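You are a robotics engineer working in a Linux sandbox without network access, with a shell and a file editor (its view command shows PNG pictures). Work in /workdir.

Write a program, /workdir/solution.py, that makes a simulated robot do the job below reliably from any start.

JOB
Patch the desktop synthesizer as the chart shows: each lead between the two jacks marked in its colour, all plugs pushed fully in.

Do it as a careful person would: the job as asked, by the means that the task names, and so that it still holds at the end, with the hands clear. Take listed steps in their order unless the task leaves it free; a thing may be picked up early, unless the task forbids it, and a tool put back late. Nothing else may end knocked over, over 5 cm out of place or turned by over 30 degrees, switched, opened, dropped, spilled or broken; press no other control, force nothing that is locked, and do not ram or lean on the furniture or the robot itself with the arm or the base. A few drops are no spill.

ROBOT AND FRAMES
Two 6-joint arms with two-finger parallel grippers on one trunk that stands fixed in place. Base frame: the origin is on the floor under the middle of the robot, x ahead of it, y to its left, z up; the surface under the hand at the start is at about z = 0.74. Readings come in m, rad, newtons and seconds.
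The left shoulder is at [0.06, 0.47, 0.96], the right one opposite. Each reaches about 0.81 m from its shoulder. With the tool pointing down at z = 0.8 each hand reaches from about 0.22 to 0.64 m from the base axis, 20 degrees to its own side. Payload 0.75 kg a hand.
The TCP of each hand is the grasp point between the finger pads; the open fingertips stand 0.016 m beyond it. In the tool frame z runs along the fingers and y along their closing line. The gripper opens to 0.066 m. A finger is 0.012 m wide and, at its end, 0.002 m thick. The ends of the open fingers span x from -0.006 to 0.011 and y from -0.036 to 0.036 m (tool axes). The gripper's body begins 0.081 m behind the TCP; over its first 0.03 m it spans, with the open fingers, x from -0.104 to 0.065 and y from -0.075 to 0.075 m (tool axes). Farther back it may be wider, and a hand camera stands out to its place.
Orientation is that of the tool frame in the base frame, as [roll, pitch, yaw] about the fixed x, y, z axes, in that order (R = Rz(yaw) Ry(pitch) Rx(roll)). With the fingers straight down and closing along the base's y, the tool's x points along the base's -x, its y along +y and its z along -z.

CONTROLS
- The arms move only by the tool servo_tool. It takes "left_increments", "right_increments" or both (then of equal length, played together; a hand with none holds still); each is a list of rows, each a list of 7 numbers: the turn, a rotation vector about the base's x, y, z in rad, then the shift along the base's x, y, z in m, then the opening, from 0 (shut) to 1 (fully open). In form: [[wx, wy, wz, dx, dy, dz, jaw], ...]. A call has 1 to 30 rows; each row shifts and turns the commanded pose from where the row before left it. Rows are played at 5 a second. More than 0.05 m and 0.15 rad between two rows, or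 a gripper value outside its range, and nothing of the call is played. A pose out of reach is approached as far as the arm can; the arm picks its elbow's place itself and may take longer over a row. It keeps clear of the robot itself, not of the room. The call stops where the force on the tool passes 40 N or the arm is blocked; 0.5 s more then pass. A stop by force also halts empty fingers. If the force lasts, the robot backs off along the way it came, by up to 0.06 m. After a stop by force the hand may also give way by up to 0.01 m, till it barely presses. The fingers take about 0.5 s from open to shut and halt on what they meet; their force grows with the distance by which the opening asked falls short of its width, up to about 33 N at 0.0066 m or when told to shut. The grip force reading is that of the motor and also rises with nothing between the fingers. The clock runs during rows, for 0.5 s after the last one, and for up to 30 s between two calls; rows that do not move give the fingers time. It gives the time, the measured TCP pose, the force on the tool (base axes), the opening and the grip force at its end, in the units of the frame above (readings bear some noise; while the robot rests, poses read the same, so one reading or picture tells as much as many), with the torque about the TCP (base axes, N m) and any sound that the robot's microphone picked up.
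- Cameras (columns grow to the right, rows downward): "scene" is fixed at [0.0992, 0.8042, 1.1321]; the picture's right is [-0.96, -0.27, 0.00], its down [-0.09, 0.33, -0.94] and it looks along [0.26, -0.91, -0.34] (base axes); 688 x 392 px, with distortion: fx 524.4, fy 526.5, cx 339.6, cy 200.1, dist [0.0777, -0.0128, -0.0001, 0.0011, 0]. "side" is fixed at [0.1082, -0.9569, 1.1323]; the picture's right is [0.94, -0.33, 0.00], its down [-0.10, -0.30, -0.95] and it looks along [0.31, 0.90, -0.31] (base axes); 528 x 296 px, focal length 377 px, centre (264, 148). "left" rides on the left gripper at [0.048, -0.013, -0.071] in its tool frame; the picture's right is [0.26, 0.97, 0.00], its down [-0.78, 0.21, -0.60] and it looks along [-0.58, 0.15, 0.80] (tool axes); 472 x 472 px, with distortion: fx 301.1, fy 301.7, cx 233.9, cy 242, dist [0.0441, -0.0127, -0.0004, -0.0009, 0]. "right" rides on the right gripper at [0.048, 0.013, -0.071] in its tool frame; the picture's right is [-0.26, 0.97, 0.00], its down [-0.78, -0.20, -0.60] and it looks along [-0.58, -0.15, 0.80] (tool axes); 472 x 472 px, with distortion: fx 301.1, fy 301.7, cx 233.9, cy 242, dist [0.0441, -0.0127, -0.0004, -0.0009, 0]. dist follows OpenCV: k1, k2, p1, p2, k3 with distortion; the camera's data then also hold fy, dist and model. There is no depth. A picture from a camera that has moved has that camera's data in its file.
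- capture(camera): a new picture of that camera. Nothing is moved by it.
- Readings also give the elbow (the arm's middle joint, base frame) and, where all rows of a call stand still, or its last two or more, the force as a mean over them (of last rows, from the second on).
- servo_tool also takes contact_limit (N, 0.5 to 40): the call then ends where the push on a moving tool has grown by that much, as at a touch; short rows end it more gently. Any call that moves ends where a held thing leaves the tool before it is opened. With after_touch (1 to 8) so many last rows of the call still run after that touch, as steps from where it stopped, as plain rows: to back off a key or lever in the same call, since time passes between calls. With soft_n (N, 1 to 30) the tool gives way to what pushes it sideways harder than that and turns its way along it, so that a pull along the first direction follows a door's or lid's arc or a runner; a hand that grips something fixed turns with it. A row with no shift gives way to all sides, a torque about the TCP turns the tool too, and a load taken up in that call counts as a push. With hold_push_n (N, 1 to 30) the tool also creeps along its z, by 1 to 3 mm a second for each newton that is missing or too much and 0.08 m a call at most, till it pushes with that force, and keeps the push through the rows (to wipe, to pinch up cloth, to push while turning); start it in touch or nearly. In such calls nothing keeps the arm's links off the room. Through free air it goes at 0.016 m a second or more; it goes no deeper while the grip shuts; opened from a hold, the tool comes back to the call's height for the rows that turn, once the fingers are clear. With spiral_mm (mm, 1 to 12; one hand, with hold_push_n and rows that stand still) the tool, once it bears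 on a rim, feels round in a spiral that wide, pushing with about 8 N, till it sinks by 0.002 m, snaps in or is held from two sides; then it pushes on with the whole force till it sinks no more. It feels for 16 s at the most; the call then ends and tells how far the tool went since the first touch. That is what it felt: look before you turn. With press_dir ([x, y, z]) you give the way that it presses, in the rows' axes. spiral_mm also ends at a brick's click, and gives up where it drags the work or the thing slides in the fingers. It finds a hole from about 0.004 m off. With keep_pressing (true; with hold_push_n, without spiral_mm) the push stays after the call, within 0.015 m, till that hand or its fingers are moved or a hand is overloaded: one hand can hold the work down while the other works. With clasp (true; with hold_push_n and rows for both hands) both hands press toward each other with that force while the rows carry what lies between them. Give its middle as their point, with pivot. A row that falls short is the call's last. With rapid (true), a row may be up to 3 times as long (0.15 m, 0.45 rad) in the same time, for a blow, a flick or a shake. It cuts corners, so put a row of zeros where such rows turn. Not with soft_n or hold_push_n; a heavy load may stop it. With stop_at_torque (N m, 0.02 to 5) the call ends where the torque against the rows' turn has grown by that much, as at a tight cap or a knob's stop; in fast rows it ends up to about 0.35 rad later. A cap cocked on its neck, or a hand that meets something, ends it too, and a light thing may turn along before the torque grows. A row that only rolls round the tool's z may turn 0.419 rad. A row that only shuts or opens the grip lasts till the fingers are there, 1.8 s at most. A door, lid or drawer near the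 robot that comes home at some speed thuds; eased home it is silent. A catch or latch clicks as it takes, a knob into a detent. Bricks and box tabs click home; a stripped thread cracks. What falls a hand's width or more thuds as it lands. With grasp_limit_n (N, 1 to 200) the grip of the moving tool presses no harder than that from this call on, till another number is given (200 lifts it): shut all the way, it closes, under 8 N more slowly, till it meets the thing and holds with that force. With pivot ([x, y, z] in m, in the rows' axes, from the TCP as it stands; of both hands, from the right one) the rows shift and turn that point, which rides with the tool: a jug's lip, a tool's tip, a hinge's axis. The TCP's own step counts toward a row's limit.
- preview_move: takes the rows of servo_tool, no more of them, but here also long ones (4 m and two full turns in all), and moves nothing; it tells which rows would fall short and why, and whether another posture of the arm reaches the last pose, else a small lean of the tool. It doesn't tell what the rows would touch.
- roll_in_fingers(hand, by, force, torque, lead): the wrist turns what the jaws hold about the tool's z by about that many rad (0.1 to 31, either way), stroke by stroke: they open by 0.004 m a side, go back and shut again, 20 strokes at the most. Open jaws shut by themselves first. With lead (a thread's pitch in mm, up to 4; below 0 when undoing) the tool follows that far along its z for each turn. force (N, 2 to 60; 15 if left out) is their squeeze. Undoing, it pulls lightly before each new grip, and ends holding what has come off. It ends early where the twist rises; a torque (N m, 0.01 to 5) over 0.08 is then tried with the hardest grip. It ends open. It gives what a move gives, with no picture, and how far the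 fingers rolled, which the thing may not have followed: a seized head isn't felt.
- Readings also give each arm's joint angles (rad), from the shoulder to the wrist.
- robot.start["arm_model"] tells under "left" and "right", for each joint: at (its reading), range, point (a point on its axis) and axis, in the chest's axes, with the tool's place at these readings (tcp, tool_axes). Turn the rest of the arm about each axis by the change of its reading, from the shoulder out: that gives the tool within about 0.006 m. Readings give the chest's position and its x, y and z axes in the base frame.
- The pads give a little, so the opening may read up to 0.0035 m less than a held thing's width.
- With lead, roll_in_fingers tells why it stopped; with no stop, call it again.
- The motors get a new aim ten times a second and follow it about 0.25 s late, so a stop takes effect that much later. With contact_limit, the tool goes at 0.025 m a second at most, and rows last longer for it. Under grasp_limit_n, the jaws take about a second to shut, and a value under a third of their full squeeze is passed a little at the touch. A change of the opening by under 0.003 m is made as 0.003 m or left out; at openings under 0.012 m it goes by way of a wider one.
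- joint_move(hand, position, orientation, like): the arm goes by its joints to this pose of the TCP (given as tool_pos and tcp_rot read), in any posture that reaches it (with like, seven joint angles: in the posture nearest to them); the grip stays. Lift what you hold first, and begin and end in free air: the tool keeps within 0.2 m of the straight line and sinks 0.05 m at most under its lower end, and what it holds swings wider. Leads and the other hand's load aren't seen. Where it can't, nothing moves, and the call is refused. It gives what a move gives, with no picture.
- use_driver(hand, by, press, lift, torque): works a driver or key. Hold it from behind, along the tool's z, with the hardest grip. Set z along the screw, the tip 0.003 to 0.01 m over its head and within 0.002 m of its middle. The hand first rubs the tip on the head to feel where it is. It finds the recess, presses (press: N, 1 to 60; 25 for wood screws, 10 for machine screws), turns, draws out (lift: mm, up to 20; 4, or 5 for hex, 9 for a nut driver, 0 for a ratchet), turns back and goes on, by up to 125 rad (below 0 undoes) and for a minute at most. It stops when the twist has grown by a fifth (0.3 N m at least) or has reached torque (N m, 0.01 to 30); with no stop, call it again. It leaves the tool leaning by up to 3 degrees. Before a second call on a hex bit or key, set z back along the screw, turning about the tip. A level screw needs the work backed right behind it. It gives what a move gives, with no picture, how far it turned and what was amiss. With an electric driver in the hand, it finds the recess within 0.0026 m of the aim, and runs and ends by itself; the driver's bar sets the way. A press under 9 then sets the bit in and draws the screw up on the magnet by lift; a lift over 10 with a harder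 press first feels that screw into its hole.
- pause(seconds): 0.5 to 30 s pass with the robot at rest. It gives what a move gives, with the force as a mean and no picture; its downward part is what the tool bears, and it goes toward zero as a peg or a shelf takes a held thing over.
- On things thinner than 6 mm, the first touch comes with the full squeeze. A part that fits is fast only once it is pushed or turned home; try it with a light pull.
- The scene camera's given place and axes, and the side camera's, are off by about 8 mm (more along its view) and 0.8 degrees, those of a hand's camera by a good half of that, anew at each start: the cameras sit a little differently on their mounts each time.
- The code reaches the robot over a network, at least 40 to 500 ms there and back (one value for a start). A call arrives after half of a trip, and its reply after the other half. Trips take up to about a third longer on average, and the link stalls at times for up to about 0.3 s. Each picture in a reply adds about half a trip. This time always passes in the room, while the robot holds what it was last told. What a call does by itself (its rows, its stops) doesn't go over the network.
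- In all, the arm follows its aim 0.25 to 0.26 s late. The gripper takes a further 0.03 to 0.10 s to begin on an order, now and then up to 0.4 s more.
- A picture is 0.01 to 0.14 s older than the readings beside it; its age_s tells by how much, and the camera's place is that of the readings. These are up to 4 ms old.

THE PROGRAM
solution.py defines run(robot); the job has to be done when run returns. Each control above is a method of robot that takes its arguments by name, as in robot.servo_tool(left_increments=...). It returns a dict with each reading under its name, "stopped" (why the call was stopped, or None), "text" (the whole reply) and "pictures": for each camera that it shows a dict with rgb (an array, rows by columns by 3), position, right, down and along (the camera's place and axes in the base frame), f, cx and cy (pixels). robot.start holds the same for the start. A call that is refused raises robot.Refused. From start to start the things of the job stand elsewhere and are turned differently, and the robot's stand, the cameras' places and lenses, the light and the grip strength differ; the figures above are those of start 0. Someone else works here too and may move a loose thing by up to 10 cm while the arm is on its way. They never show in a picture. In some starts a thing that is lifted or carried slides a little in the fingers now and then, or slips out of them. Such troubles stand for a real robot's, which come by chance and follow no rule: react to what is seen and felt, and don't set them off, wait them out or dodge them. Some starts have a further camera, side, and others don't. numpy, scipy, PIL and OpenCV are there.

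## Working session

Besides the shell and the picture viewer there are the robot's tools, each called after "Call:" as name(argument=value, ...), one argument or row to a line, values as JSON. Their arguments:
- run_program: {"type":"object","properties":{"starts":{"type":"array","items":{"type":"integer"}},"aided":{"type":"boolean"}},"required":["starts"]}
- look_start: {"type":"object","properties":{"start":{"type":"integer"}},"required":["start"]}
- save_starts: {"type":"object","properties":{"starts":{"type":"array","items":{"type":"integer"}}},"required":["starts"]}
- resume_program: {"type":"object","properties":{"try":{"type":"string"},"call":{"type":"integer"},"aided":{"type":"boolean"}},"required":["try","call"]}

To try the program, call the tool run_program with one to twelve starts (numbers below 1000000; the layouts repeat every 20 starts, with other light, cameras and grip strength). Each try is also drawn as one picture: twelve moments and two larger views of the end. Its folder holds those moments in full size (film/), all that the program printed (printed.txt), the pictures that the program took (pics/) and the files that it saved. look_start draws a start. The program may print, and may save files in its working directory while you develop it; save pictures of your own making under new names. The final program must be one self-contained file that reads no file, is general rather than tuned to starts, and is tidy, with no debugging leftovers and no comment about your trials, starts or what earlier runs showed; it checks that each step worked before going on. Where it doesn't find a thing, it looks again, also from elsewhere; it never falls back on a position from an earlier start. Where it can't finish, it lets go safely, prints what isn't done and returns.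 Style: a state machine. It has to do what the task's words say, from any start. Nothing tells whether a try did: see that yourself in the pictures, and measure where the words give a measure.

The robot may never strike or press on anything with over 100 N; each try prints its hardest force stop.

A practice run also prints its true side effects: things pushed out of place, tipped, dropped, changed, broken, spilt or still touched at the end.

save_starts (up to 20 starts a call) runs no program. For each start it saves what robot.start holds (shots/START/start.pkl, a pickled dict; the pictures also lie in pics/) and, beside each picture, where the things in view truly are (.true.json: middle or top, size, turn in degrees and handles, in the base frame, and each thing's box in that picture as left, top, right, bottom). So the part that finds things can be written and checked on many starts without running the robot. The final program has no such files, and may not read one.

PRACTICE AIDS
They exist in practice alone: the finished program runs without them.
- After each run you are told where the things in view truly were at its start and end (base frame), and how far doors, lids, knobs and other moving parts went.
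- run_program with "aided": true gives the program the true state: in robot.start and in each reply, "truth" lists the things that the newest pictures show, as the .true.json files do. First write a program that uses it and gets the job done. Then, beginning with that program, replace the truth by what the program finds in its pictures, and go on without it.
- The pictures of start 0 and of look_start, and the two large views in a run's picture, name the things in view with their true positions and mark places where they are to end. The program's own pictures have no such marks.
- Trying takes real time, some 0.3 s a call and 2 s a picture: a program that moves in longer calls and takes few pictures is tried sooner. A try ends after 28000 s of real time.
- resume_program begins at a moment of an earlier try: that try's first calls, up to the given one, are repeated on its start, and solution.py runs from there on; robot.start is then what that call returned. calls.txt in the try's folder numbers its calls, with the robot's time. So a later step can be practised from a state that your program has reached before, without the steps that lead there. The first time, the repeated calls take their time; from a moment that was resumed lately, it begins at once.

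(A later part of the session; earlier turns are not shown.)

```bash
cd /workdir && cat src/m_hand.py src/a_geom.py
```

```text
# --------------------------------------------------------------------------
# Moving a hand
# --------------------------------------------------------------------------

FULL_OPENING = 0.066
TRAVEL_Z = 0.925    # a held plug hangs clear of the seated plugs' cables at this height of the TCP


class Trouble(Exception):
    """A step could not be done."""


def azimuth_of(rot):
    return np.arctan2(-rot[0, 1], rot[1, 1])


def shifted(pose, shift):
    return pose[0] + shift, pose[1]


def drawn_back(pose, distance):
    return shifted(pose, -distance * pose[1][:, 2])


def between(start, end, pace):
    """Poses from start to end: the place moves straight, azimuth and lean change evenly."""
    swing = wrap(azimuth_of(end[1]) - azimuth_of(start[1]))
    first, last = (rot_z(-azimuth_of(rot)) @ rot for _, rot in (start, end))
    tilt = turn_between(first, last)
    count = int(max(np.linalg.norm(end[0] - start[0]) / pace, np.hypot(swing, np.linalg.norm(tilt)) / (4.5 * pace))) + 1
    return [(start[0] + share * (end[0] - start[0]),
             rot_z(azimuth_of(start[1]) + share * swing) @ turn(share * tilt) @ first)
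            for share in np.arange(1, count + 1) / count]


class Hand:
    """One arm, moved in true poses: the calibration and the joints' friction are allowed for."""

    # How far each joint trails its command while it moves (rad), and its stiffness (N m / rad).
    TRAIL = np.array([0.0033, 0.0135, 0.008, 0.003, 0.0025, 0.003])
    STIFFNESS = np.array([51.0, 250.0, 260.0, 84.0, 110.0, 10.0])
    # The range in which the joints are used: short of their ends, and of a straight elbow or wrist.
    LOW = np.array([-2.0, -1.2, 0.55, -2.7, 0.22, -2.85])
    HIGH = np.array([2.0, 1.15, 2.75, 2.7, 2.1, 2.85])

    def __init__(self, robot, side, calibration, readings):
        self.robot, self.side, self.calibration, self.readings = robot, side, calibration, readings
        self.lead = np.zeros(6)     # how far each joint's command is ahead of the joint
        self.jaw = FULL_OPENING
        self.parked = False
        self.setbacks = []          # postures in which something went wrong

    def reading(self, name):
        return np.array(self.readings[f"{self.side}_{name}"], float)

    @property
    def opening(self):
        return float(self.reading("opening"))

    def read_pose(self):
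        return self.reading("tool_pos"), Rotation.from_euler("xyz", self.reading("tcp_rot")).as_matrix()

    @property
    def joints(self):
        """The joint angles; worked out from the pose, which is read more finely, where the two agree."""
        coarse = np.delete(self.reading("joint angles"), 2)
        fine = inverse(self.side, *self.read_pose())
        return fine if fine is not None and np.abs(fine - coarse).max() < 0.02 else coarse

    def pose(self):
        return self.calibration.true_pose(self.side, self.joints, *self.read_pose())

    def look(self):
        raw = self.robot.capture(camera=self.side)["pictures"][self.side]
        self.calibration.moved(self.side, self.joints)
        return self.calibration.place(Picture(raw, self.side, self.joints, self.opening))

    def posture(self, pose):
        """The joint readings for a pose, if they lie within the range in use."""
        q = self.calibration.read_joints(self.side, *pose)
        usable = q is not None and np.all((q > self.LOW) & (q < self.HIGH)) and not near_platform(forward(self.side, q))
        return q if usable else None

    def strain(self, q):
        """Grows as a posture nears the ends of the joints' range, or one in which something went wrong."""
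        ends = (np.exp((self.LOW - q) / 0.15) + np.exp((q - self.HIGH) / 0.15)).sum()
        return ends + sum(np.exp(-((q - other) ** 2).sum() / 0.25 ** 2) for other in self.setbacks)

    def aim_for(self, pose):
        q = self.calibration.read_joints(self.side, *pose)
        if q is None:
            raise Trouble(f"the {self.side} hand can't reach {np.round(pose[0], 3)}")
        return q

    def command(self, commands):
        """Take the joints' commands through these values; gives the text of the last reply."""
        rows, pose = [], forward(self.side, self.joints + self.lead)
        for command in [*commands, commands[-1]]:
            before, pose = pose, forward(self.side, command)
            step = np.concatenate([turn_between(before[1], pose[1]), pose[0] - before[0]])
            parts = int(max(np.linalg.norm(step[:3]) / 0.145, np.linalg.norm(step[3:]) / 0.048)) + 1
            rows += [[*(step / parts).tolist(), self.jaw / FULL_OPENING]] * parts
        self.parked = False
        for first in range(0, len(rows), 30):
            reply = self.robot.servo_tool(**{f"{self.side}_increments": rows[first:first + 30]})
            self.readings.update(reply)
            self.calibration.moved(self.side, self.joints)
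            if reply["stopped"] or "out of reach" in reply["text"]:
                self.lead = np.zeros(6)
                raise Trouble(f"the {self.side} hand was held back: {reply['stopped'] or 'out of reach'}")
        self.lead = commands[-1] - self.joints
        return reply["text"]

    def follow(self, aims, learn=1.0):
        """Take the joints through these readings, leading each by its friction.

        A share of what they end up missing by is learnt: the next move makes up for it.
        """
        turning, lead = self.joints, np.clip(self.lead, -self.TRAIL, self.TRAIL)
        commands = []
        for aim in aims:
            going = (np.abs(aim - turning) > 0.001) | ((aim - turning) * lead > 0)
            lead = np.where(going, np.sign(aim - turning) * self.TRAIL, lead)
            turning = np.where(going, aim, turning)
            commands.append(aim + lead)
        self.command(commands)
        self.lead = self.lead - learn * (aims[-1] - self.joints)

    def move(self, pose, pace=0.02):
        """Go to a true pose along a straight line; pace is the distance per row."""
        self.follow([self.aim_for(on_way) for on_way in between(self.pose(), pose, pace)])

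    def rise(self, distance):
        self.move(shifted(self.pose(), distance * UP), pace=0.008)

    def back_off(self, distance):
        self.move(drawn_back(self.pose(), distance), pace=0.008)

    def run_in(self, pose, back=UP):
        """Joint readings that lead onto a pose with every joint under way, so that friction acts alike each time."""
        aim = self.aim_for(pose)
        before = self.aim_for(shifted(pose, 0.008 * back)) - aim
        before = np.where(before < -0.002, -1, 1) * np.maximum(np.abs(before), 0.009)
        return [aim + share * before for share in (1, 1, 0.6, 0.3, 0)]

    def settle(self, pose, tolerance, back=UP):
        """Run in onto a pose, again if need be; gives how far the TCP is off."""
        for learn in (1.0, 0.7, 0.5):
            self.follow(self.run_in(pose, back), learn)
            off = self.pose()[0] - pose[0]
            if np.linalg.norm(off) < tolerance:
                break
        return off

    def raised(self, pose):
        """A pose over this one at the height for travel, drawn toward the shoulder if need be."""
        homeward = unit((shoulder(self.side) - pose[0]) * [1, 1, 0])
        for back in np.arange(0, 0.15, 0.01):
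            higher = shifted(pose, max(TRAVEL_Z - pose[0][2], 0) * UP + back * homeward)
            q = self.calibration.read_joints(self.side, *higher)
            if q is not None and q[2] < self.HIGH[2] + 0.1:
                return higher
        raise Trouble(f"the {self.side} hand can't get over {np.round(pose[0], 3)}")

    def travel(self, pose, pace=0.03):
        """Go up, across by the joints, and down to a pose."""
        here = self.pose()
        start, end = self.raised(here), self.raised(pose)
        first, last = self.aim_for(start), self.aim_for(end)
        count = int(max(np.linalg.norm(end[0] - start[0]) / pace, np.abs(last - first).max() / (4.5 * pace))) + 1
        across = []
        for q in np.linspace(first, last, count + 1)[1:]:
            pos, rot = forward(self.side, q)
            lifted = inverse(self.side, pos + (TRAVEL_Z - pos[2]) * UP, rot) if pos[2] < TRAVEL_Z - 0.015 else None
            across.append(q if lifted is None or np.abs(lifted - q).max() > 0.8 else lifted)
        up, down = ([self.aim_for(on_way) for on_way in between(*leg, 0.7 * pace)] for leg in ((here, start), (end, pose)))
        self.follow(up + across + down)

    def park(self):
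        if not self.parked:
            inward = INWARD[self.side]
            self.travel((np.array([0.3, -0.38 * inward, 1.0]), leaning(0.3 * inward, 0.1)), pace=0.04)
            self.parked = True

    def set_jaw(self, width):
        self.jaw = width
        self.command([self.joints + self.lead])

    def holds(self, width):
        """Whether the fingers are shut on something about this wide; the pads give a little."""
        return self.jaw == 0 and 0.3 * width < self.opening < width + 0.0015

    def pose_to_see(self, target, rot, distance, row=130):
        """Tool pose that has a point in the middle of a row of the camera's picture."""
        mount_pos, mount_rot = self.calibration.camera_in_tool(self.side)
        sight = mount_rot @ unit([0.0, (row - 240) / 300, 1.0])
        return target - rot @ (mount_pos + distance * sight), rot

    def view_of(self, target, azimuth, lean, distance, row=130):
        """The reachable pose nearest to the wished one from which the camera sees a point."""
        outward = np.arctan2(*(target - shoulder(self.side))[1::-1])
        changes = itertools.product(np.arange(0, 1.1, 0.1), np.arange(0, 1.1, 0.25))
        for more, share in sorted(changes, key=lambda change: change[0] + 0.3 * change[1]):
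            pose = self.pose_to_see(target, leaning(azimuth + share * wrap(outward - azimuth), lean + more), distance, row)
            if self.posture(pose) is not None:
                return pose
        raise Trouble(f"the {self.side} hand can't get a view of {np.round(target, 2)}")


class Push:
    """A hand that goes straight down or up from a pose, step by step.

    What it falls short by is force; the soft joints are led so that this force
    stays upright and acts at the given point (in tool axes).
    """

    def __init__(self, hand, pose, point):
        self.hand, self.pose, aim = hand, pose, hand.aim_for(pose)
        self.start = forward(hand.side, aim)
        torques = downward_torques(hand.side, aim, placed(point, self.start))
        self.lead_per_newton = torques / hand.STIFFNESS
        self.give = torques @ self.lead_per_newton
        self.friction = np.sign(self.aim_at(0.005) - aim) * hand.TRAIL
        self.depth, self.force, self.heard = 0.0, 0.0, ""

    def aim_at(self, depth):
        aim = inverse(self.hand.side, *shifted(self.start, -depth * UP))
        if aim is None:
            raise Trouble(f"the {self.hand.side} hand can't go lower")
        return aim

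    def take_stock(self, wanted):
        self.depth = self.start[0][2] - self.hand.read_pose()[0][2]
        self.force += (wanted - self.depth) / self.give

    def step(self, distance):
        """Drive the hand on by a distance: in part as travel, and in part as the force that it takes up if it is held."""
        if self.force * distance < 0:
            self.force = 0.0
        wanted = self.depth + 0.3 * distance
        self.force += 0.7 * distance / self.give
        lead = np.sign(distance) * self.friction + self.force * self.lead_per_newton
        self.heard += self.hand.command([self.aim_at(wanted) + lead])
        self.take_stock(wanted)

    def land(self):
        """Come down through the pose, and on until something is in the way."""
        hand = self.hand
        hand.follow(hand.run_in(self.pose) + [self.aim_at(0.0015), self.aim_at(0.003)], learn=0.0)
        self.friction = hand.joints + hand.lead - self.aim_at(0.003)
        self.take_stock(0.003)
        while self.force < 5.5 and self.depth < 0.005:
            self.step(0.0025)

    def press(self, depth, force):
        """Go on down until a snap is heard, or as far as this depth or force; gives whether it snapped."""
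        while "snap" not in self.heard and self.force < force and self.depth < depth:
            self.step(0.004)
        self.relax()
        return "snap" in self.heard

    def pull(self, height, force):
        """Go up by a height, with this force at the most; gives whether it got there."""
        while self.force > -force and self.depth > -height:
            self.step(-0.005)
        self.relax()
        return self.depth <= -height

    def relax(self):
        joints = self.hand.joints
        self.hand.command([joints + self.hand.lead / 2, joints])
        self.force = 0.0
"""Patch the desktop synthesizer as its chart shows."""

import itertools
from collections import Counter, namedtuple

import cv2
import numpy as np
from scipy.linalg import block_diag
from scipy.ndimage import map_coordinates
from scipy.spatial.distance import cdist
from scipy.spatial.transform import Rotation

# --------------------------------------------------------------------------
# Shapes of the things (metres)
# --------------------------------------------------------------------------

SIDES = ("left", "right")
OTHER = {"left": "right", "right": "left"}
INWARD = {"left": -1.0, "right": 1.0}   # the way along y from a shoulder to the middle
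UP = np.array([0.0, 0.0, 1.0])

MAT_Z = 0.749
PANEL_Z = 0.7915
# Jacks and knobs as (column, row): columns count from the left, rows from the back.
JACKS = [(column, row) for column in range(6) for row in (1, 2)] + [(3, 0)]
KNOBS = [(column, 0) for column in range(6) if column != 3]
COLUMN_PITCH, ROW_PITCH = 0.052, 0.042
RING_RADIUS = 0.0064
HOLE_RADIUS = 0.002


def grid_place(spot):
    """Place of a jack or knob in the panel's frame (x to the back, y to the left)."""
    column, row = spot
    return np.array([(1 - row) * ROW_PITCH, (2.5 - column) * COLUMN_PITCH, 0.0])


# --------------------------------------------------------------------------
# Geometry and kinematics
# --------------------------------------------------------------------------

def rot_x(angle):
    c, s = np.cos(angle), np.sin(angle)
    return np.array([[1, 0, 0], [0, c, -s], [0, s, c]])


def rot_y(angle):
    c, s = np.cos(angle), np.sin(angle)
    return np.array([[c, 0, s], [0, 1, 0], [-s, 0, c]])


def rot_z(angle):
    c, s = np.cos(angle), np.sin(angle)
    return np.array([[c, -s, 0], [s, c, 0], [0, 0, 1]])


def turn(vector):
    return Rotation.from_rotvec(vector).as_matrix()


def turn_between(start, end):
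    """Rotation vector, in the base's axes, that takes one orientation to another."""
    return Rotation.from_matrix(end @ start.T).as_rotvec()


def unit(vector):
    vector = np.asarray(vector, float)
    return vector / np.linalg.norm(vector, axis=-1, keepdims=True)


def wrap(angle):
    return (angle + np.pi) % (2 * np.pi) - np.pi


def heading(azimuth):
    return np.array([np.cos(azimuth), np.sin(azimuth), 0.0])


def leaning(azimuth, lean):
    """Tool axes with the fingers leaning from straight down toward an azimuth."""
    return rot_z(azimuth) @ rot_y(-lean) @ np.diag([-1.0, 1.0, -1.0])


UPPER_ARM = np.array([0.05955, 0.0, 0.3])
FOREARM = 0.3
HAND = 0.1997
WRIST_TO_TOOL = np.array([[0.0, 0.0, 1.0], [0.0, 1.0, 0.0], [-1.0, 0.0, 0.0]])


def shoulder(side):
    return np.array([0.06, -0.47 * INWARD[side], 0.96])


def links(side, q):
    """Origin and axes of each of the six links."""
    sign = INWARD[side]
    base = rot_z(sign * q[0])
    upper = base @ rot_y(q[1])
    fore = upper @ rot_y(q[2] - np.pi / 2)
    roll = fore @ rot_x(sign * q[3])
    pitch = roll @ rot_y(q[4])
    hand = pitch @ rot_x(sign * q[5])
    start = shoulder(side)
    elbow = start + upper @ UPPER_ARM
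    wrist = elbow + FOREARM * fore[:, 0]
    return [start, start, elbow, wrist, wrist, wrist], [base, upper, fore, roll, pitch, hand]


def forward(side, q):
    origins, axes = links(side, q)
    return origins[5] + HAND * axes[5][:, 0], axes[5] @ WRIST_TO_TOOL


def inverse(side, pos, rot):
    """Joint angles (elbow up, wrist bent forward) for a tool pose, or None out of reach."""
    sign = INWARD[side]
    wrist = pos - HAND * rot[:, 2] - shoulder(side)
    azimuth, out = np.arctan2(wrist[1], wrist[0]), np.hypot(wrist[0], wrist[1])
    span, upper = np.linalg.norm(wrist), np.linalg.norm(UPPER_ARM)
    cosine = (upper ** 2 + span ** 2 - FOREARM ** 2) / (2 * upper * span)
    if abs(cosine) > 1:
        return None
    rise = np.arctan2(wrist[2], out) + np.arccos(cosine)
    slope = np.arctan2(wrist[2] - upper * np.sin(rise), out - upper * np.cos(rise))
    lean = np.arctan2(UPPER_ARM[2], UPPER_ARM[0]) - rise
    m = (rot_z(azimuth) @ rot_y(-slope)).T @ rot @ WRIST_TO_TOOL.T
    return np.array([sign * azimuth, lean, np.pi / 2 - slope - lean,
                     sign * np.arctan2(m[1, 0], -m[2, 0]), np.arccos(np.clip(m[0, 0], -1, 1)),
                     sign * np.arctan2(m[0, 1], m[0, 2])])


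def hinges(side, q):
    """A point on each joint's axis, and the axis."""
    origins, axes = links(side, q)
    sign = INWARD[side]
    return np.array(origins), np.array([sign * axes[0][:, 2], axes[1][:, 1], axes[2][:, 1],
                                        sign * axes[3][:, 0], axes[4][:, 1], sign * axes[5][:, 0]])


def downward_torques(side, q, point):
    """The torque about each joint of one newton that acts downward at a point."""
    origins, axes = hinges(side, q)
    return -np.cross(axes, point - origins)[:, 2]


def gravity_torques(side, q):
    """Rough load on each joint in N m; the joints flex in proportion to it."""
    origins, axes = links(side, q)
    masses = [(1, 0.80, (0.02, 0, 0.226)), (2, 1.11, (0.148, 0, 0)),
              (4, 0.41, (0.047, 0, 0.011)), (5, 0.59, (0.113, 0, 0.024))]
    return sum(9.81 * mass * downward_torques(side, q, origins[link] + axes[link] @ centre) * (np.arange(6) <= link)
               for link, mass, centre in masses)
```

```bash
cd /workdir && cat src/b_cam.py src/c_calib.py src/d_panel.py src/e_fingers.py
```

```text
# --------------------------------------------------------------------------
# Pictures
# --------------------------------------------------------------------------

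class Picture:
    """A picture with its camera; pos and rot hold the best known pose of the camera."""

    def __init__(self, raw, side=None, joints=None, opening=None):
        self.side, self.joints, self.opening = side, joints, opening
        self.rgb = np.asarray(raw["rgb"], np.float32)
        self.grey = self.rgb.mean(axis=2)
        self.smooth = cv2.GaussianBlur(self.rgb, (0, 0), 0.7)
        self.focal = np.array([raw["f"], raw.get("fy", raw["f"])])
        self.centre = np.array([raw["cx"], raw["cy"]])
        self.dist = np.array(raw.get("dist", np.zeros(5)), float)
        left, _, right = np.linalg.svd(np.column_stack([raw["right"], raw["down"], raw["along"]]))
        self.read_pos, self.read_rot = np.array(raw["position"], float), left @ right
        self.pos, self.rot = self.read_pos, self.read_rot

    def pixels(self, points, pose=None):
        """Where points appear; those behind the camera land far outside the picture."""
        pos, rot = pose or (self.pos, self.rot)
        local = (np.asarray(points, float) - pos) @ rot
        depth = np.maximum(local[..., 2], 1e-4)
        x, y = local[..., 0] / depth, local[..., 1] / depth
        k1, k2, p1, p2, k3 = self.dist
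        r2 = np.minimum(x * x + y * y, 2.0)
        radial = 1 + r2 * (k1 + r2 * (k2 + r2 * k3))
        bent = np.stack([x * radial + 2 * p1 * x * y + p2 * (r2 + 2 * x * x),
                         y * radial + 2 * p2 * x * y + p1 * (r2 + 2 * y * y)], axis=-1)
        return np.where(local[..., 2:] > 1e-3, bent * self.focal + self.centre, -1e4)

    def rays(self, pixels):
        matrix = np.array([[self.focal[0], 0, self.centre[0]], [0, self.focal[1], self.centre[1]], [0, 0, 1]])
        flat = cv2.undistortPoints(np.array(pixels, float).reshape(-1, 1, 2), matrix, self.dist)[:, 0]
        return unit(np.column_stack([flat, np.ones(len(flat))])) @ self.rot.T

    def on_level(self, pixels, z):
        rays = self.rays(pixels)
        return self.pos + rays * ((z - self.pos[2]) / rays[:, 2:])

    def inside(self, pixels, margin=2):
        limit = np.array(self.grey.shape[::-1]) - 1 - margin
        return np.all((pixels >= margin) & (pixels <= limit), axis=-1)

    def sample(self, image, pixels):
        where = [pixels[..., 1], pixels[..., 0]]
        if image.ndim == 2:
            return map_coordinates(image, where, order=1, mode="nearest")
        return np.stack([map_coordinates(image[..., k], where, order=1, mode="nearest") for k in range(3)], axis=-1)

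    def flattened(self, image, points):
        """The image seen at a grid of points, and which of them lie within the picture."""
        pixels = self.pixels(points).astype(np.float32)
        return cv2.remap(image, pixels, None, cv2.INTER_LINEAR, borderMode=cv2.BORDER_REPLICATE), self.inside(pixels)


def plane_grid(centre, half_x, half_y, step, axes=np.eye(3)):
    """Points of a plane; the first index runs along its x, the second along its y."""
    xs = np.arange(-round(half_x / step), round(half_x / step) + 1) * step
    ys = np.arange(-round(half_y / step), round(half_y / step) + 1) * step
    return centre + xs[:, None, None] * axes[:, 0] + ys[None, :, None] * axes[:, 1]


def peak_offset(before, at, after):
    """Offset of a parabola's top from the middle one of three samples."""
    return np.clip(0.5 * (before - after) / np.minimum(before - 2 * at + after, -1e-9), -0.5, 0.5)


def strongest(profiles):
    """Fractional index and height of each row's largest value."""
    rows = np.arange(len(profiles))
    best = np.clip(profiles.argmax(axis=1), 1, profiles.shape[1] - 2)
    height = profiles[rows, best]
    return best + peak_offset(profiles[rows, best - 1], height, profiles[rows, best + 1]), height


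def robust_fit(residuals, prior, covariance, start=None, rounds=6):
    """Most likely parameters and their covariance; residuals come in units of their noise."""
    x = np.array(prior if start is None else start, float)
    information = np.linalg.inv(covariance)
    for _ in range(rounds):
        r = residuals(x)
        slopes = np.column_stack([(residuals(x + 1e-6 * e) - r) / 1e-6 for e in np.eye(len(x))])
        weights = 1 / (1 + (r / 2.5) ** 2)
        total = information + slopes.T @ (weights[:, None] * slopes)
        x = x - np.linalg.solve(total, slopes.T @ (weights * r) + information @ (x - prior))
    return x, np.linalg.inv(total)


# --------------------------------------------------------------------------
# Calibration: where the panel is, and where hands and cameras truly are
# --------------------------------------------------------------------------

class Calibration:
    """A Kalman filter over the panel's place and each arm's errors.

    An arm has joint offsets, flex under gravity, a camera that sits a little
    off its mount, and play, which is forgotten as the joints move.
    """

    OFFSET = np.radians([1.0, 0.7, 0.9, 2.5, 2.0, 3.0])
    FLEX = np.radians([0.01, 0.06, 0.12, 0.3, 0.3, 0.01])
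    MOUNT = np.array([0.003] * 3 + [0.006] * 3)
    PLAY = np.radians([0.06, 0.06, 0.08, 0.15, 0.15, 0.15])

    def __init__(self, mounts):
        self.mounts = mounts
        arm_spread = np.concatenate([self.OFFSET, self.FLEX, self.MOUNT, self.PLAY])
        self.x = np.concatenate([[0.43, 0.0, PANEL_Z, 0.0], np.zeros(2 * len(arm_spread))])
        self.cov = np.diag(np.concatenate([[0.3, 0.3, 0.0003, 0.3], arm_spread, arm_spread]) ** 2)
        self.joints = {}

    @staticmethod
    def _first(side):
        return 4 + 24 * SIDES.index(side)

    def _reduction(self, side, q):
        """Matrix from the state to (panel, joint errors, camera's mount) in one posture."""
        first = self._first(side)
        matrix = np.zeros((16, len(self.x)))
        matrix[:4, :4] = np.eye(4)
        matrix[4:10, first:first + 6] = matrix[4:10, first + 18:first + 24] = np.eye(6)
        matrix[4:10, first + 6:first + 12] = np.diag(gravity_torques(side, q))
        matrix[10:, first + 12:first + 18] = np.eye(6)
        return matrix

    def moved(self, side, q):
        """Let the play of the joints that have moved become uncertain again."""
        change = np.abs(q - self.joints.get(side, q))
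        keep = np.ones(len(self.x))
        play = slice(self._first(side) + 18, self._first(side) + 24)
        keep[play] = np.exp(-(change + 0.2 * change.max() + 0.003) / 0.25)
        self.x = self.x * keep
        self.cov = self.cov * np.outer(keep, keep)
        self.cov[play, play] += np.diag((1 - keep[play] ** 2) * self.PLAY ** 2)
        self.joints[side] = q

    @staticmethod
    def _shifted(side, q, errors, pos, rot):
        read_pos, read_rot = forward(side, q)
        true_pos, true_rot = forward(side, q + errors)
        change = true_rot @ read_rot.T
        return true_pos + change @ (pos - read_pos), change @ rot

    def true_pose(self, side, q, pos, rot):
        return self._shifted(side, q, (self._reduction(side, q) @ self.x)[4:10], pos, rot)

    def read_joints(self, side, pos, rot):
        """What the joints read when the tool truly has this pose; None out of reach."""
        q = inverse(side, pos, rot)
        return None if q is None else q - (self._reduction(side, q) @ self.x)[4:10]

    def camera_in_tool(self, side, errors=None):
        if errors is None:
            errors = self.x[self._first(side) + 12:self._first(side) + 18]
        pos, rot = self.mounts[side]
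        return pos + errors[:3], turn(errors[3:]) @ rot

    def _tool(self, picture, reduced):
        mount_pos, mount_rot = self.mounts[picture.side]
        rot = picture.read_rot @ mount_rot.T
        return self._shifted(picture.side, picture.joints, reduced[4:10], picture.read_pos - rot @ mount_pos, rot)

    def _camera(self, picture, reduced):
        pos, rot = self._tool(picture, reduced)
        mount_pos, mount_rot = self.camera_in_tool(picture.side, reduced[10:])
        return pos + rot @ mount_pos, rot @ mount_rot

    def place(self, picture):
        """Give a picture the best known poses of its camera and of its hand."""
        reduced = self._reduction(picture.side, picture.joints) @ self.x
        picture.pos, picture.rot = self._camera(picture, reduced)
        picture.tool_pos, picture.tool_rot = self._tool(picture, reduced)
        picture.mount = self.camera_in_tool(picture.side)
        return picture

    def _update(self, picture, residuals, rounds=6):
        matrix = self._reduction(picture.side, picture.joints)
        prior, spread = matrix @ self.x, matrix @ self.cov @ matrix.T
        found, left = robust_fit(residuals, prior, spread, rounds=rounds)
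        gain = self.cov @ matrix.T @ np.linalg.inv(spread)
        self.x = self.x + gain @ (found - prior)
        self.cov = self.cov - gain @ (spread - left) @ gain.T
        self.cov = (self.cov + self.cov.T) / 2
        self.place(picture)
        return residuals(found)

    def saw_jacks(self, picture, jacks, pixels):
        local = np.array([grid_place(jack) for jack in jacks])

        def residuals(reduced):
            places = reduced[:3] + local @ rot_z(reduced[3]).T
            return (picture.pixels(places, self._camera(picture, reduced)) - pixels).ravel() / 0.25

        return self._update(picture, residuals, rounds=10)

    def saw_fingers(self, picture, points, pixels, normals):
        def residuals(reduced):
            seen = picture.pixels(points, self.camera_in_tool(picture.side, reduced[10:]))
            return ((seen - pixels) * normals).sum(axis=1) / 0.8

        return self._update(picture, residuals, rounds=10)

    @property
    def centre(self):
        return self.x[:3].copy()

    @property
    def yaw(self):
        return self.x[3]

    def from_panel(self, local):
        return self.x[:3] + np.asarray(local, float) @ rot_z(self.yaw).T

    def to_panel(self, points):
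        return (np.asarray(points, float) - self.x[:3]) @ rot_z(self.yaw)

    def jack(self, jack):
        return self.from_panel(grid_place(jack))


# --------------------------------------------------------------------------
# Seeing the panel
# --------------------------------------------------------------------------

def ring_pattern(step):
    radius = np.linalg.norm(plane_grid(np.zeros(3), 0.009, 0.009, step), axis=2)
    ring = np.clip((RING_RADIUS - radius) / step + 0.5, 0, 1) * np.clip((radius - HOLE_RADIUS) / step + 0.5, 0, 1)
    return cv2.GaussianBlur(ring.astype(np.float32), (0, 0), 0.0005 / step)


def find_rings(picture, centre, half_x, half_y):
    """Places at the panel's height that look like a jack: a bright ring round a dark hole."""
    step = 0.001
    points = plane_grid(centre, half_x, half_y, step)
    flat, seen = picture.flattened(picture.grey, points)
    pattern = ring_pattern(step)
    border = len(pattern) // 2
    match = np.pad(cv2.matchTemplate(flat, pattern, cv2.TM_CCOEFF_NORMED), border)
    match *= cv2.erode(seen.astype(np.uint8), np.ones((11, 11), np.uint8))
    peaks = np.argwhere((match > 0.72) & (match >= cv2.dilate(match, np.ones((9, 9), np.uint8))))
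    found = []
    for i, j in peaks:
        patch = flat[i - border:i + border + 1, j - border:j + border + 1]
        bright, dark = np.median(patch[pattern > 0.8]), np.median(patch[pattern < 0.05])
        hole = flat[i - 1:i + 2, j - 1:j + 2].min()
        if bright > 1.4 * dark + 10 and hole < bright - 0.2 * (bright - dark):
            found.append(points[i, j])
    return np.reshape(found, (-1, 3))


def ring_centre(picture, guess):
    """Pixel of a ring's centre, from a circle through its outer edge; None if it isn't clear."""
    angles = np.linspace(0, 2 * np.pi, 36, endpoint=False)
    spokes = np.column_stack([np.cos(angles), np.sin(angles), np.zeros(len(angles))])
    radii = RING_RADIUS + np.linspace(-0.002, 0.002, 17)
    centre = np.array(guess, float)
    for _ in range(3):
        pixels = picture.pixels(centre + radii[None, :, None] * spokes[:, None, :])
        profiles = picture.sample(picture.grey, pixels)
        index, drop = strongest(profiles[:, :-4] - profiles[:, 4:])
        reach = np.interp(index + 2, np.arange(len(radii)), radii)
        good = picture.inside(pixels).all(axis=1) & (drop > max(5.0, 0.3 * np.percentile(drop, 75)))
        if good.sum() < 18:
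            return None
        design = np.column_stack([spokes[:, :2], np.ones(len(angles))])
        weights = good * 1.0
        for _ in range(6):
            fit = np.linalg.lstsq(np.vstack([design * weights[:, None], [0, 0, 1.5]]),
                                  np.append(reach * weights, 1.5 * RING_RADIUS), rcond=None)[0]
            miss = np.abs(design @ fit - reach)
            weights = good / (1 + (miss / 0.0003) ** 2)
        centre[:2] += fit[:2]
    if (good & (miss < 0.0004)).sum() < 20 or abs(fit[2] - RING_RADIUS) > 0.0007:
        return None
    return picture.pixels(centre)


def match_grid(picture, rings):
    """Which ring is which jack, with no knowledge of the panel's place; None if in doubt."""
    if len(rings) < 5:
        return None
    grid = np.array([grid_place(jack)[:2] for jack in JACKS])
    flat = rings[:, :2]
    results = {}
    for a, b in itertools.permutations(range(len(flat)), 2):
        step = flat[b] - flat[a]
        if abs(np.linalg.norm(step) - COLUMN_PITCH) > 0.006 or step[1] < 0.035:
            continue
        axes = np.array([[step[1], -step[0]], step]) / COLUMN_PITCH
        for anchor in grid:
            places = flat[a] + (grid - anchor) @ axes
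            for tolerance in (0.009, 0.006, 0.004):
                gaps = np.linalg.norm(places[:, None] - flat[None], axis=2)
                hit, ring = gaps.min(axis=1) < tolerance, gaps.argmin(axis=1)
                if hit.sum() < 4 or len(set(grid[hit, 0])) < 2:
                    break
                design = np.column_stack([grid, np.ones(len(grid))])
                places = design @ np.linalg.lstsq(design[hit], flat[ring[hit]], rcond=None)[0]
            else:
                pixels = picture.pixels(np.column_stack([places, np.full(len(places), rings[0, 2])]))
                missing = ~hit & picture.inside(pixels, 10) & ~behind_fingers(picture, pixels, 8)
                pairs = tuple((JACKS[k], ring[k]) for k in np.flatnonzero(hit))
                results[tuple(np.round(places.mean(axis=0) / 0.001))] = (hit.sum() - missing.sum(), pairs)
    ranked = sorted(results.items(), key=lambda item: -item[1][0])
    if not ranked:
        return None
    place, (score, pairs) = ranked[0]
    rivals = [other for where, (other, _) in ranked if np.linalg.norm(np.subtract(where, place)) > 20]
    if score < 5 or (rivals and rivals[0] > score - 2):
        return None
    return [jack for jack, _ in pairs], rings[[ring for _, ring in pairs]]


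def measure_rings(calibration, picture, jacks, places):
    """Correct the calibration with rings seen at these places; gives the jacks that fit."""
    measured = [(jack, ring_centre(picture, place)) for jack, place in zip(jacks, places)]
    measured = [(jack, pixel) for jack, pixel in measured if pixel is not None]
    if not measured:
        return []
    jacks, pixels = [jack for jack, _ in measured], np.array([pixel for _, pixel in measured])
    misses = np.abs(calibration.saw_jacks(picture, jacks, pixels)).reshape(-1, 2).max(axis=1)
    return [jack for jack, miss in zip(jacks, misses) if miss < 5]


def locate_panel(calibration, picture):
    """Find the panel anywhere in a picture and correct the calibration with it."""
    below = picture.on_level([picture.centre - [0, 60]], PANEL_Z)[0]
    matched = match_grid(picture, find_rings(picture, below, 0.25, 0.32))
    return [] if matched is None else measure_rings(calibration, picture, *matched)


def track_panel(calibration, picture, jacks=JACKS):
    """Correct the calibration with those of the jacks that show near their expected places."""
    rings = find_rings(picture, calibration.centre, 0.08, 0.17)
    if len(rings) == 0 or len(jacks) == 0:
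        return []
    expected = np.array([calibration.jack(jack) for jack in jacks])
    offsets = rings[None] - expected[:, None]
    near = offsets[np.linalg.norm(offsets, axis=2) < 0.017]
    if len(near) == 0:
        return []
    votes = (np.linalg.norm(near[:, None] - near[None], axis=2) < 0.006).sum(axis=1)
    shift = near[np.argmax(votes - 20 * np.linalg.norm(near, axis=1))]
    gaps = np.linalg.norm(offsets - shift, axis=2)
    hits = np.flatnonzero(gaps.min(axis=1) < 0.008)
    return measure_rings(calibration, picture, [jacks[k] for k in hits], rings[gaps.argmin(axis=1)[hits]])



# --------------------------------------------------------------------------
# Seeing the fingers
# --------------------------------------------------------------------------

# A fingertip in tool axes: its two corners, its thickness, and how it widens toward the hand.
TIP_FRONT, TIP_BACK, TIP_Z, TIP_THICKNESS = 0.0072, -0.0026, 0.016, 0.002
FRONT_SLOPE, OUTER_SLOPE, BACK_SLOPE, INNER_SLOPE = 0.217, 0.413, 0.346, 0.093
PAD = np.array([0.0023, 0.0, 0.0095])   # where a held plug's axis crosses the fingertips


def finger_edges(opening, sign):
    """The three edges of a finger's outline as its hand's camera sees it: start, run, way inward."""
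    inner = sign * opening / 2
    return [(np.array([TIP_FRONT, inner + sign * TIP_THICKNESS, TIP_Z]),
             0.02 * np.array([FRONT_SLOPE, sign * OUTER_SLOPE, -1.0]), np.array([-1.0, 0.0, 0.0])),
            (np.array([TIP_FRONT, inner, TIP_Z]),
             np.array([TIP_BACK - TIP_FRONT, 0.0, 0.0]), np.array([0.0, sign, -1.0])),
            (np.array([TIP_BACK, inner, TIP_Z]),
             0.035 * np.array([-BACK_SLOPE, sign * INNER_SLOPE, -1.0]), np.array([0.0, sign, 0.0]))]


def edge_pixels(picture, points, runs, inward, pose=None):
    """Pixels of points on an outline, and the outline's outward normals there."""
    pixels = picture.pixels(points, pose)
    along = unit(picture.pixels(points + 1e-4 * unit(runs), pose) - pixels + 1e-9)
    normals = np.column_stack([along[:, 1], -along[:, 0]])
    within = picture.pixels(points + 1e-4 * inward, pose) - pixels
    return pixels, normals * -np.sign((within * normals).sum(axis=1))[:, None]


def find_edges(picture, image, pixels, normals, reach):
    """The steepest rise of an image along each normal: its pixel and its height."""
    offsets = np.arange(-reach - 1, reach + 1.01, 0.5)
    profiles = picture.sample(image, pixels[:, None] + offsets[None, :, None] * normals[:, None])
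    index, height = strongest(profiles[:, 4:] - profiles[:, :-4])
    return pixels + (0.5 * index - reach)[:, None] * normals, height * picture.inside(pixels)


def behind_fingers(picture, pixels, margin):
    """Which pixels are covered by the fingers, or lie within a margin of them."""
    covered = np.zeros(np.shape(pixels)[:-1], bool)
    for sign in (-1, 1):
        starts, runs, inward = map(np.array, zip(*finger_edges(picture.opening, sign)))
        middles, normals = edge_pixels(picture, starts + runs / 2, runs, inward, picture.mount)
        covered |= (((pixels[..., None, :] - middles) * normals).sum(axis=-1) < margin).all(axis=-1)
    return covered


def finger_mask(picture):
    return behind_fingers(picture, np.dstack(np.indices(picture.grey.shape)[::-1]), 2)


def measure_fingers(calibration, picture):
    """Correct the camera's mount with the dark fingers' outline against a lighter ground."""
    samples = [(start + share * run, run, inward) for sign in (-1, 1)
               for start, run, inward in finger_edges(picture.opening, sign)
               for share in np.linspace(0.15, 0.85, 8)]
    points, runs, inward = map(np.array, zip(*samples))
    pixels, normals = edge_pixels(picture, points, runs, inward, picture.mount)
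    smooth = cv2.GaussianBlur(picture.grey, (0, 0), 1.0)
    shifts = np.mgrid[-30:31, -30:31].reshape(2, -1).T
    for finger in np.split(np.arange(len(points)), 2):
        trial = pixels[finger] + shifts[:, None]
        outer, inner = (picture.sample(smooth, trial + way * normals[finger]) + 15 for way in (2, -2))
        pixels[finger] += shifts[np.clip(np.log(outer / inner), -0.1, 0.3).sum(axis=1).argmax()]
    pixels, heights = find_edges(picture, smooth, pixels, normals, 4)
    good = heights > 6
    if good.sum() < 30:
        return False
    return np.median(np.abs(calibration.saw_fingers(picture, points[good], pixels[good], normals[good]))) < 1
```

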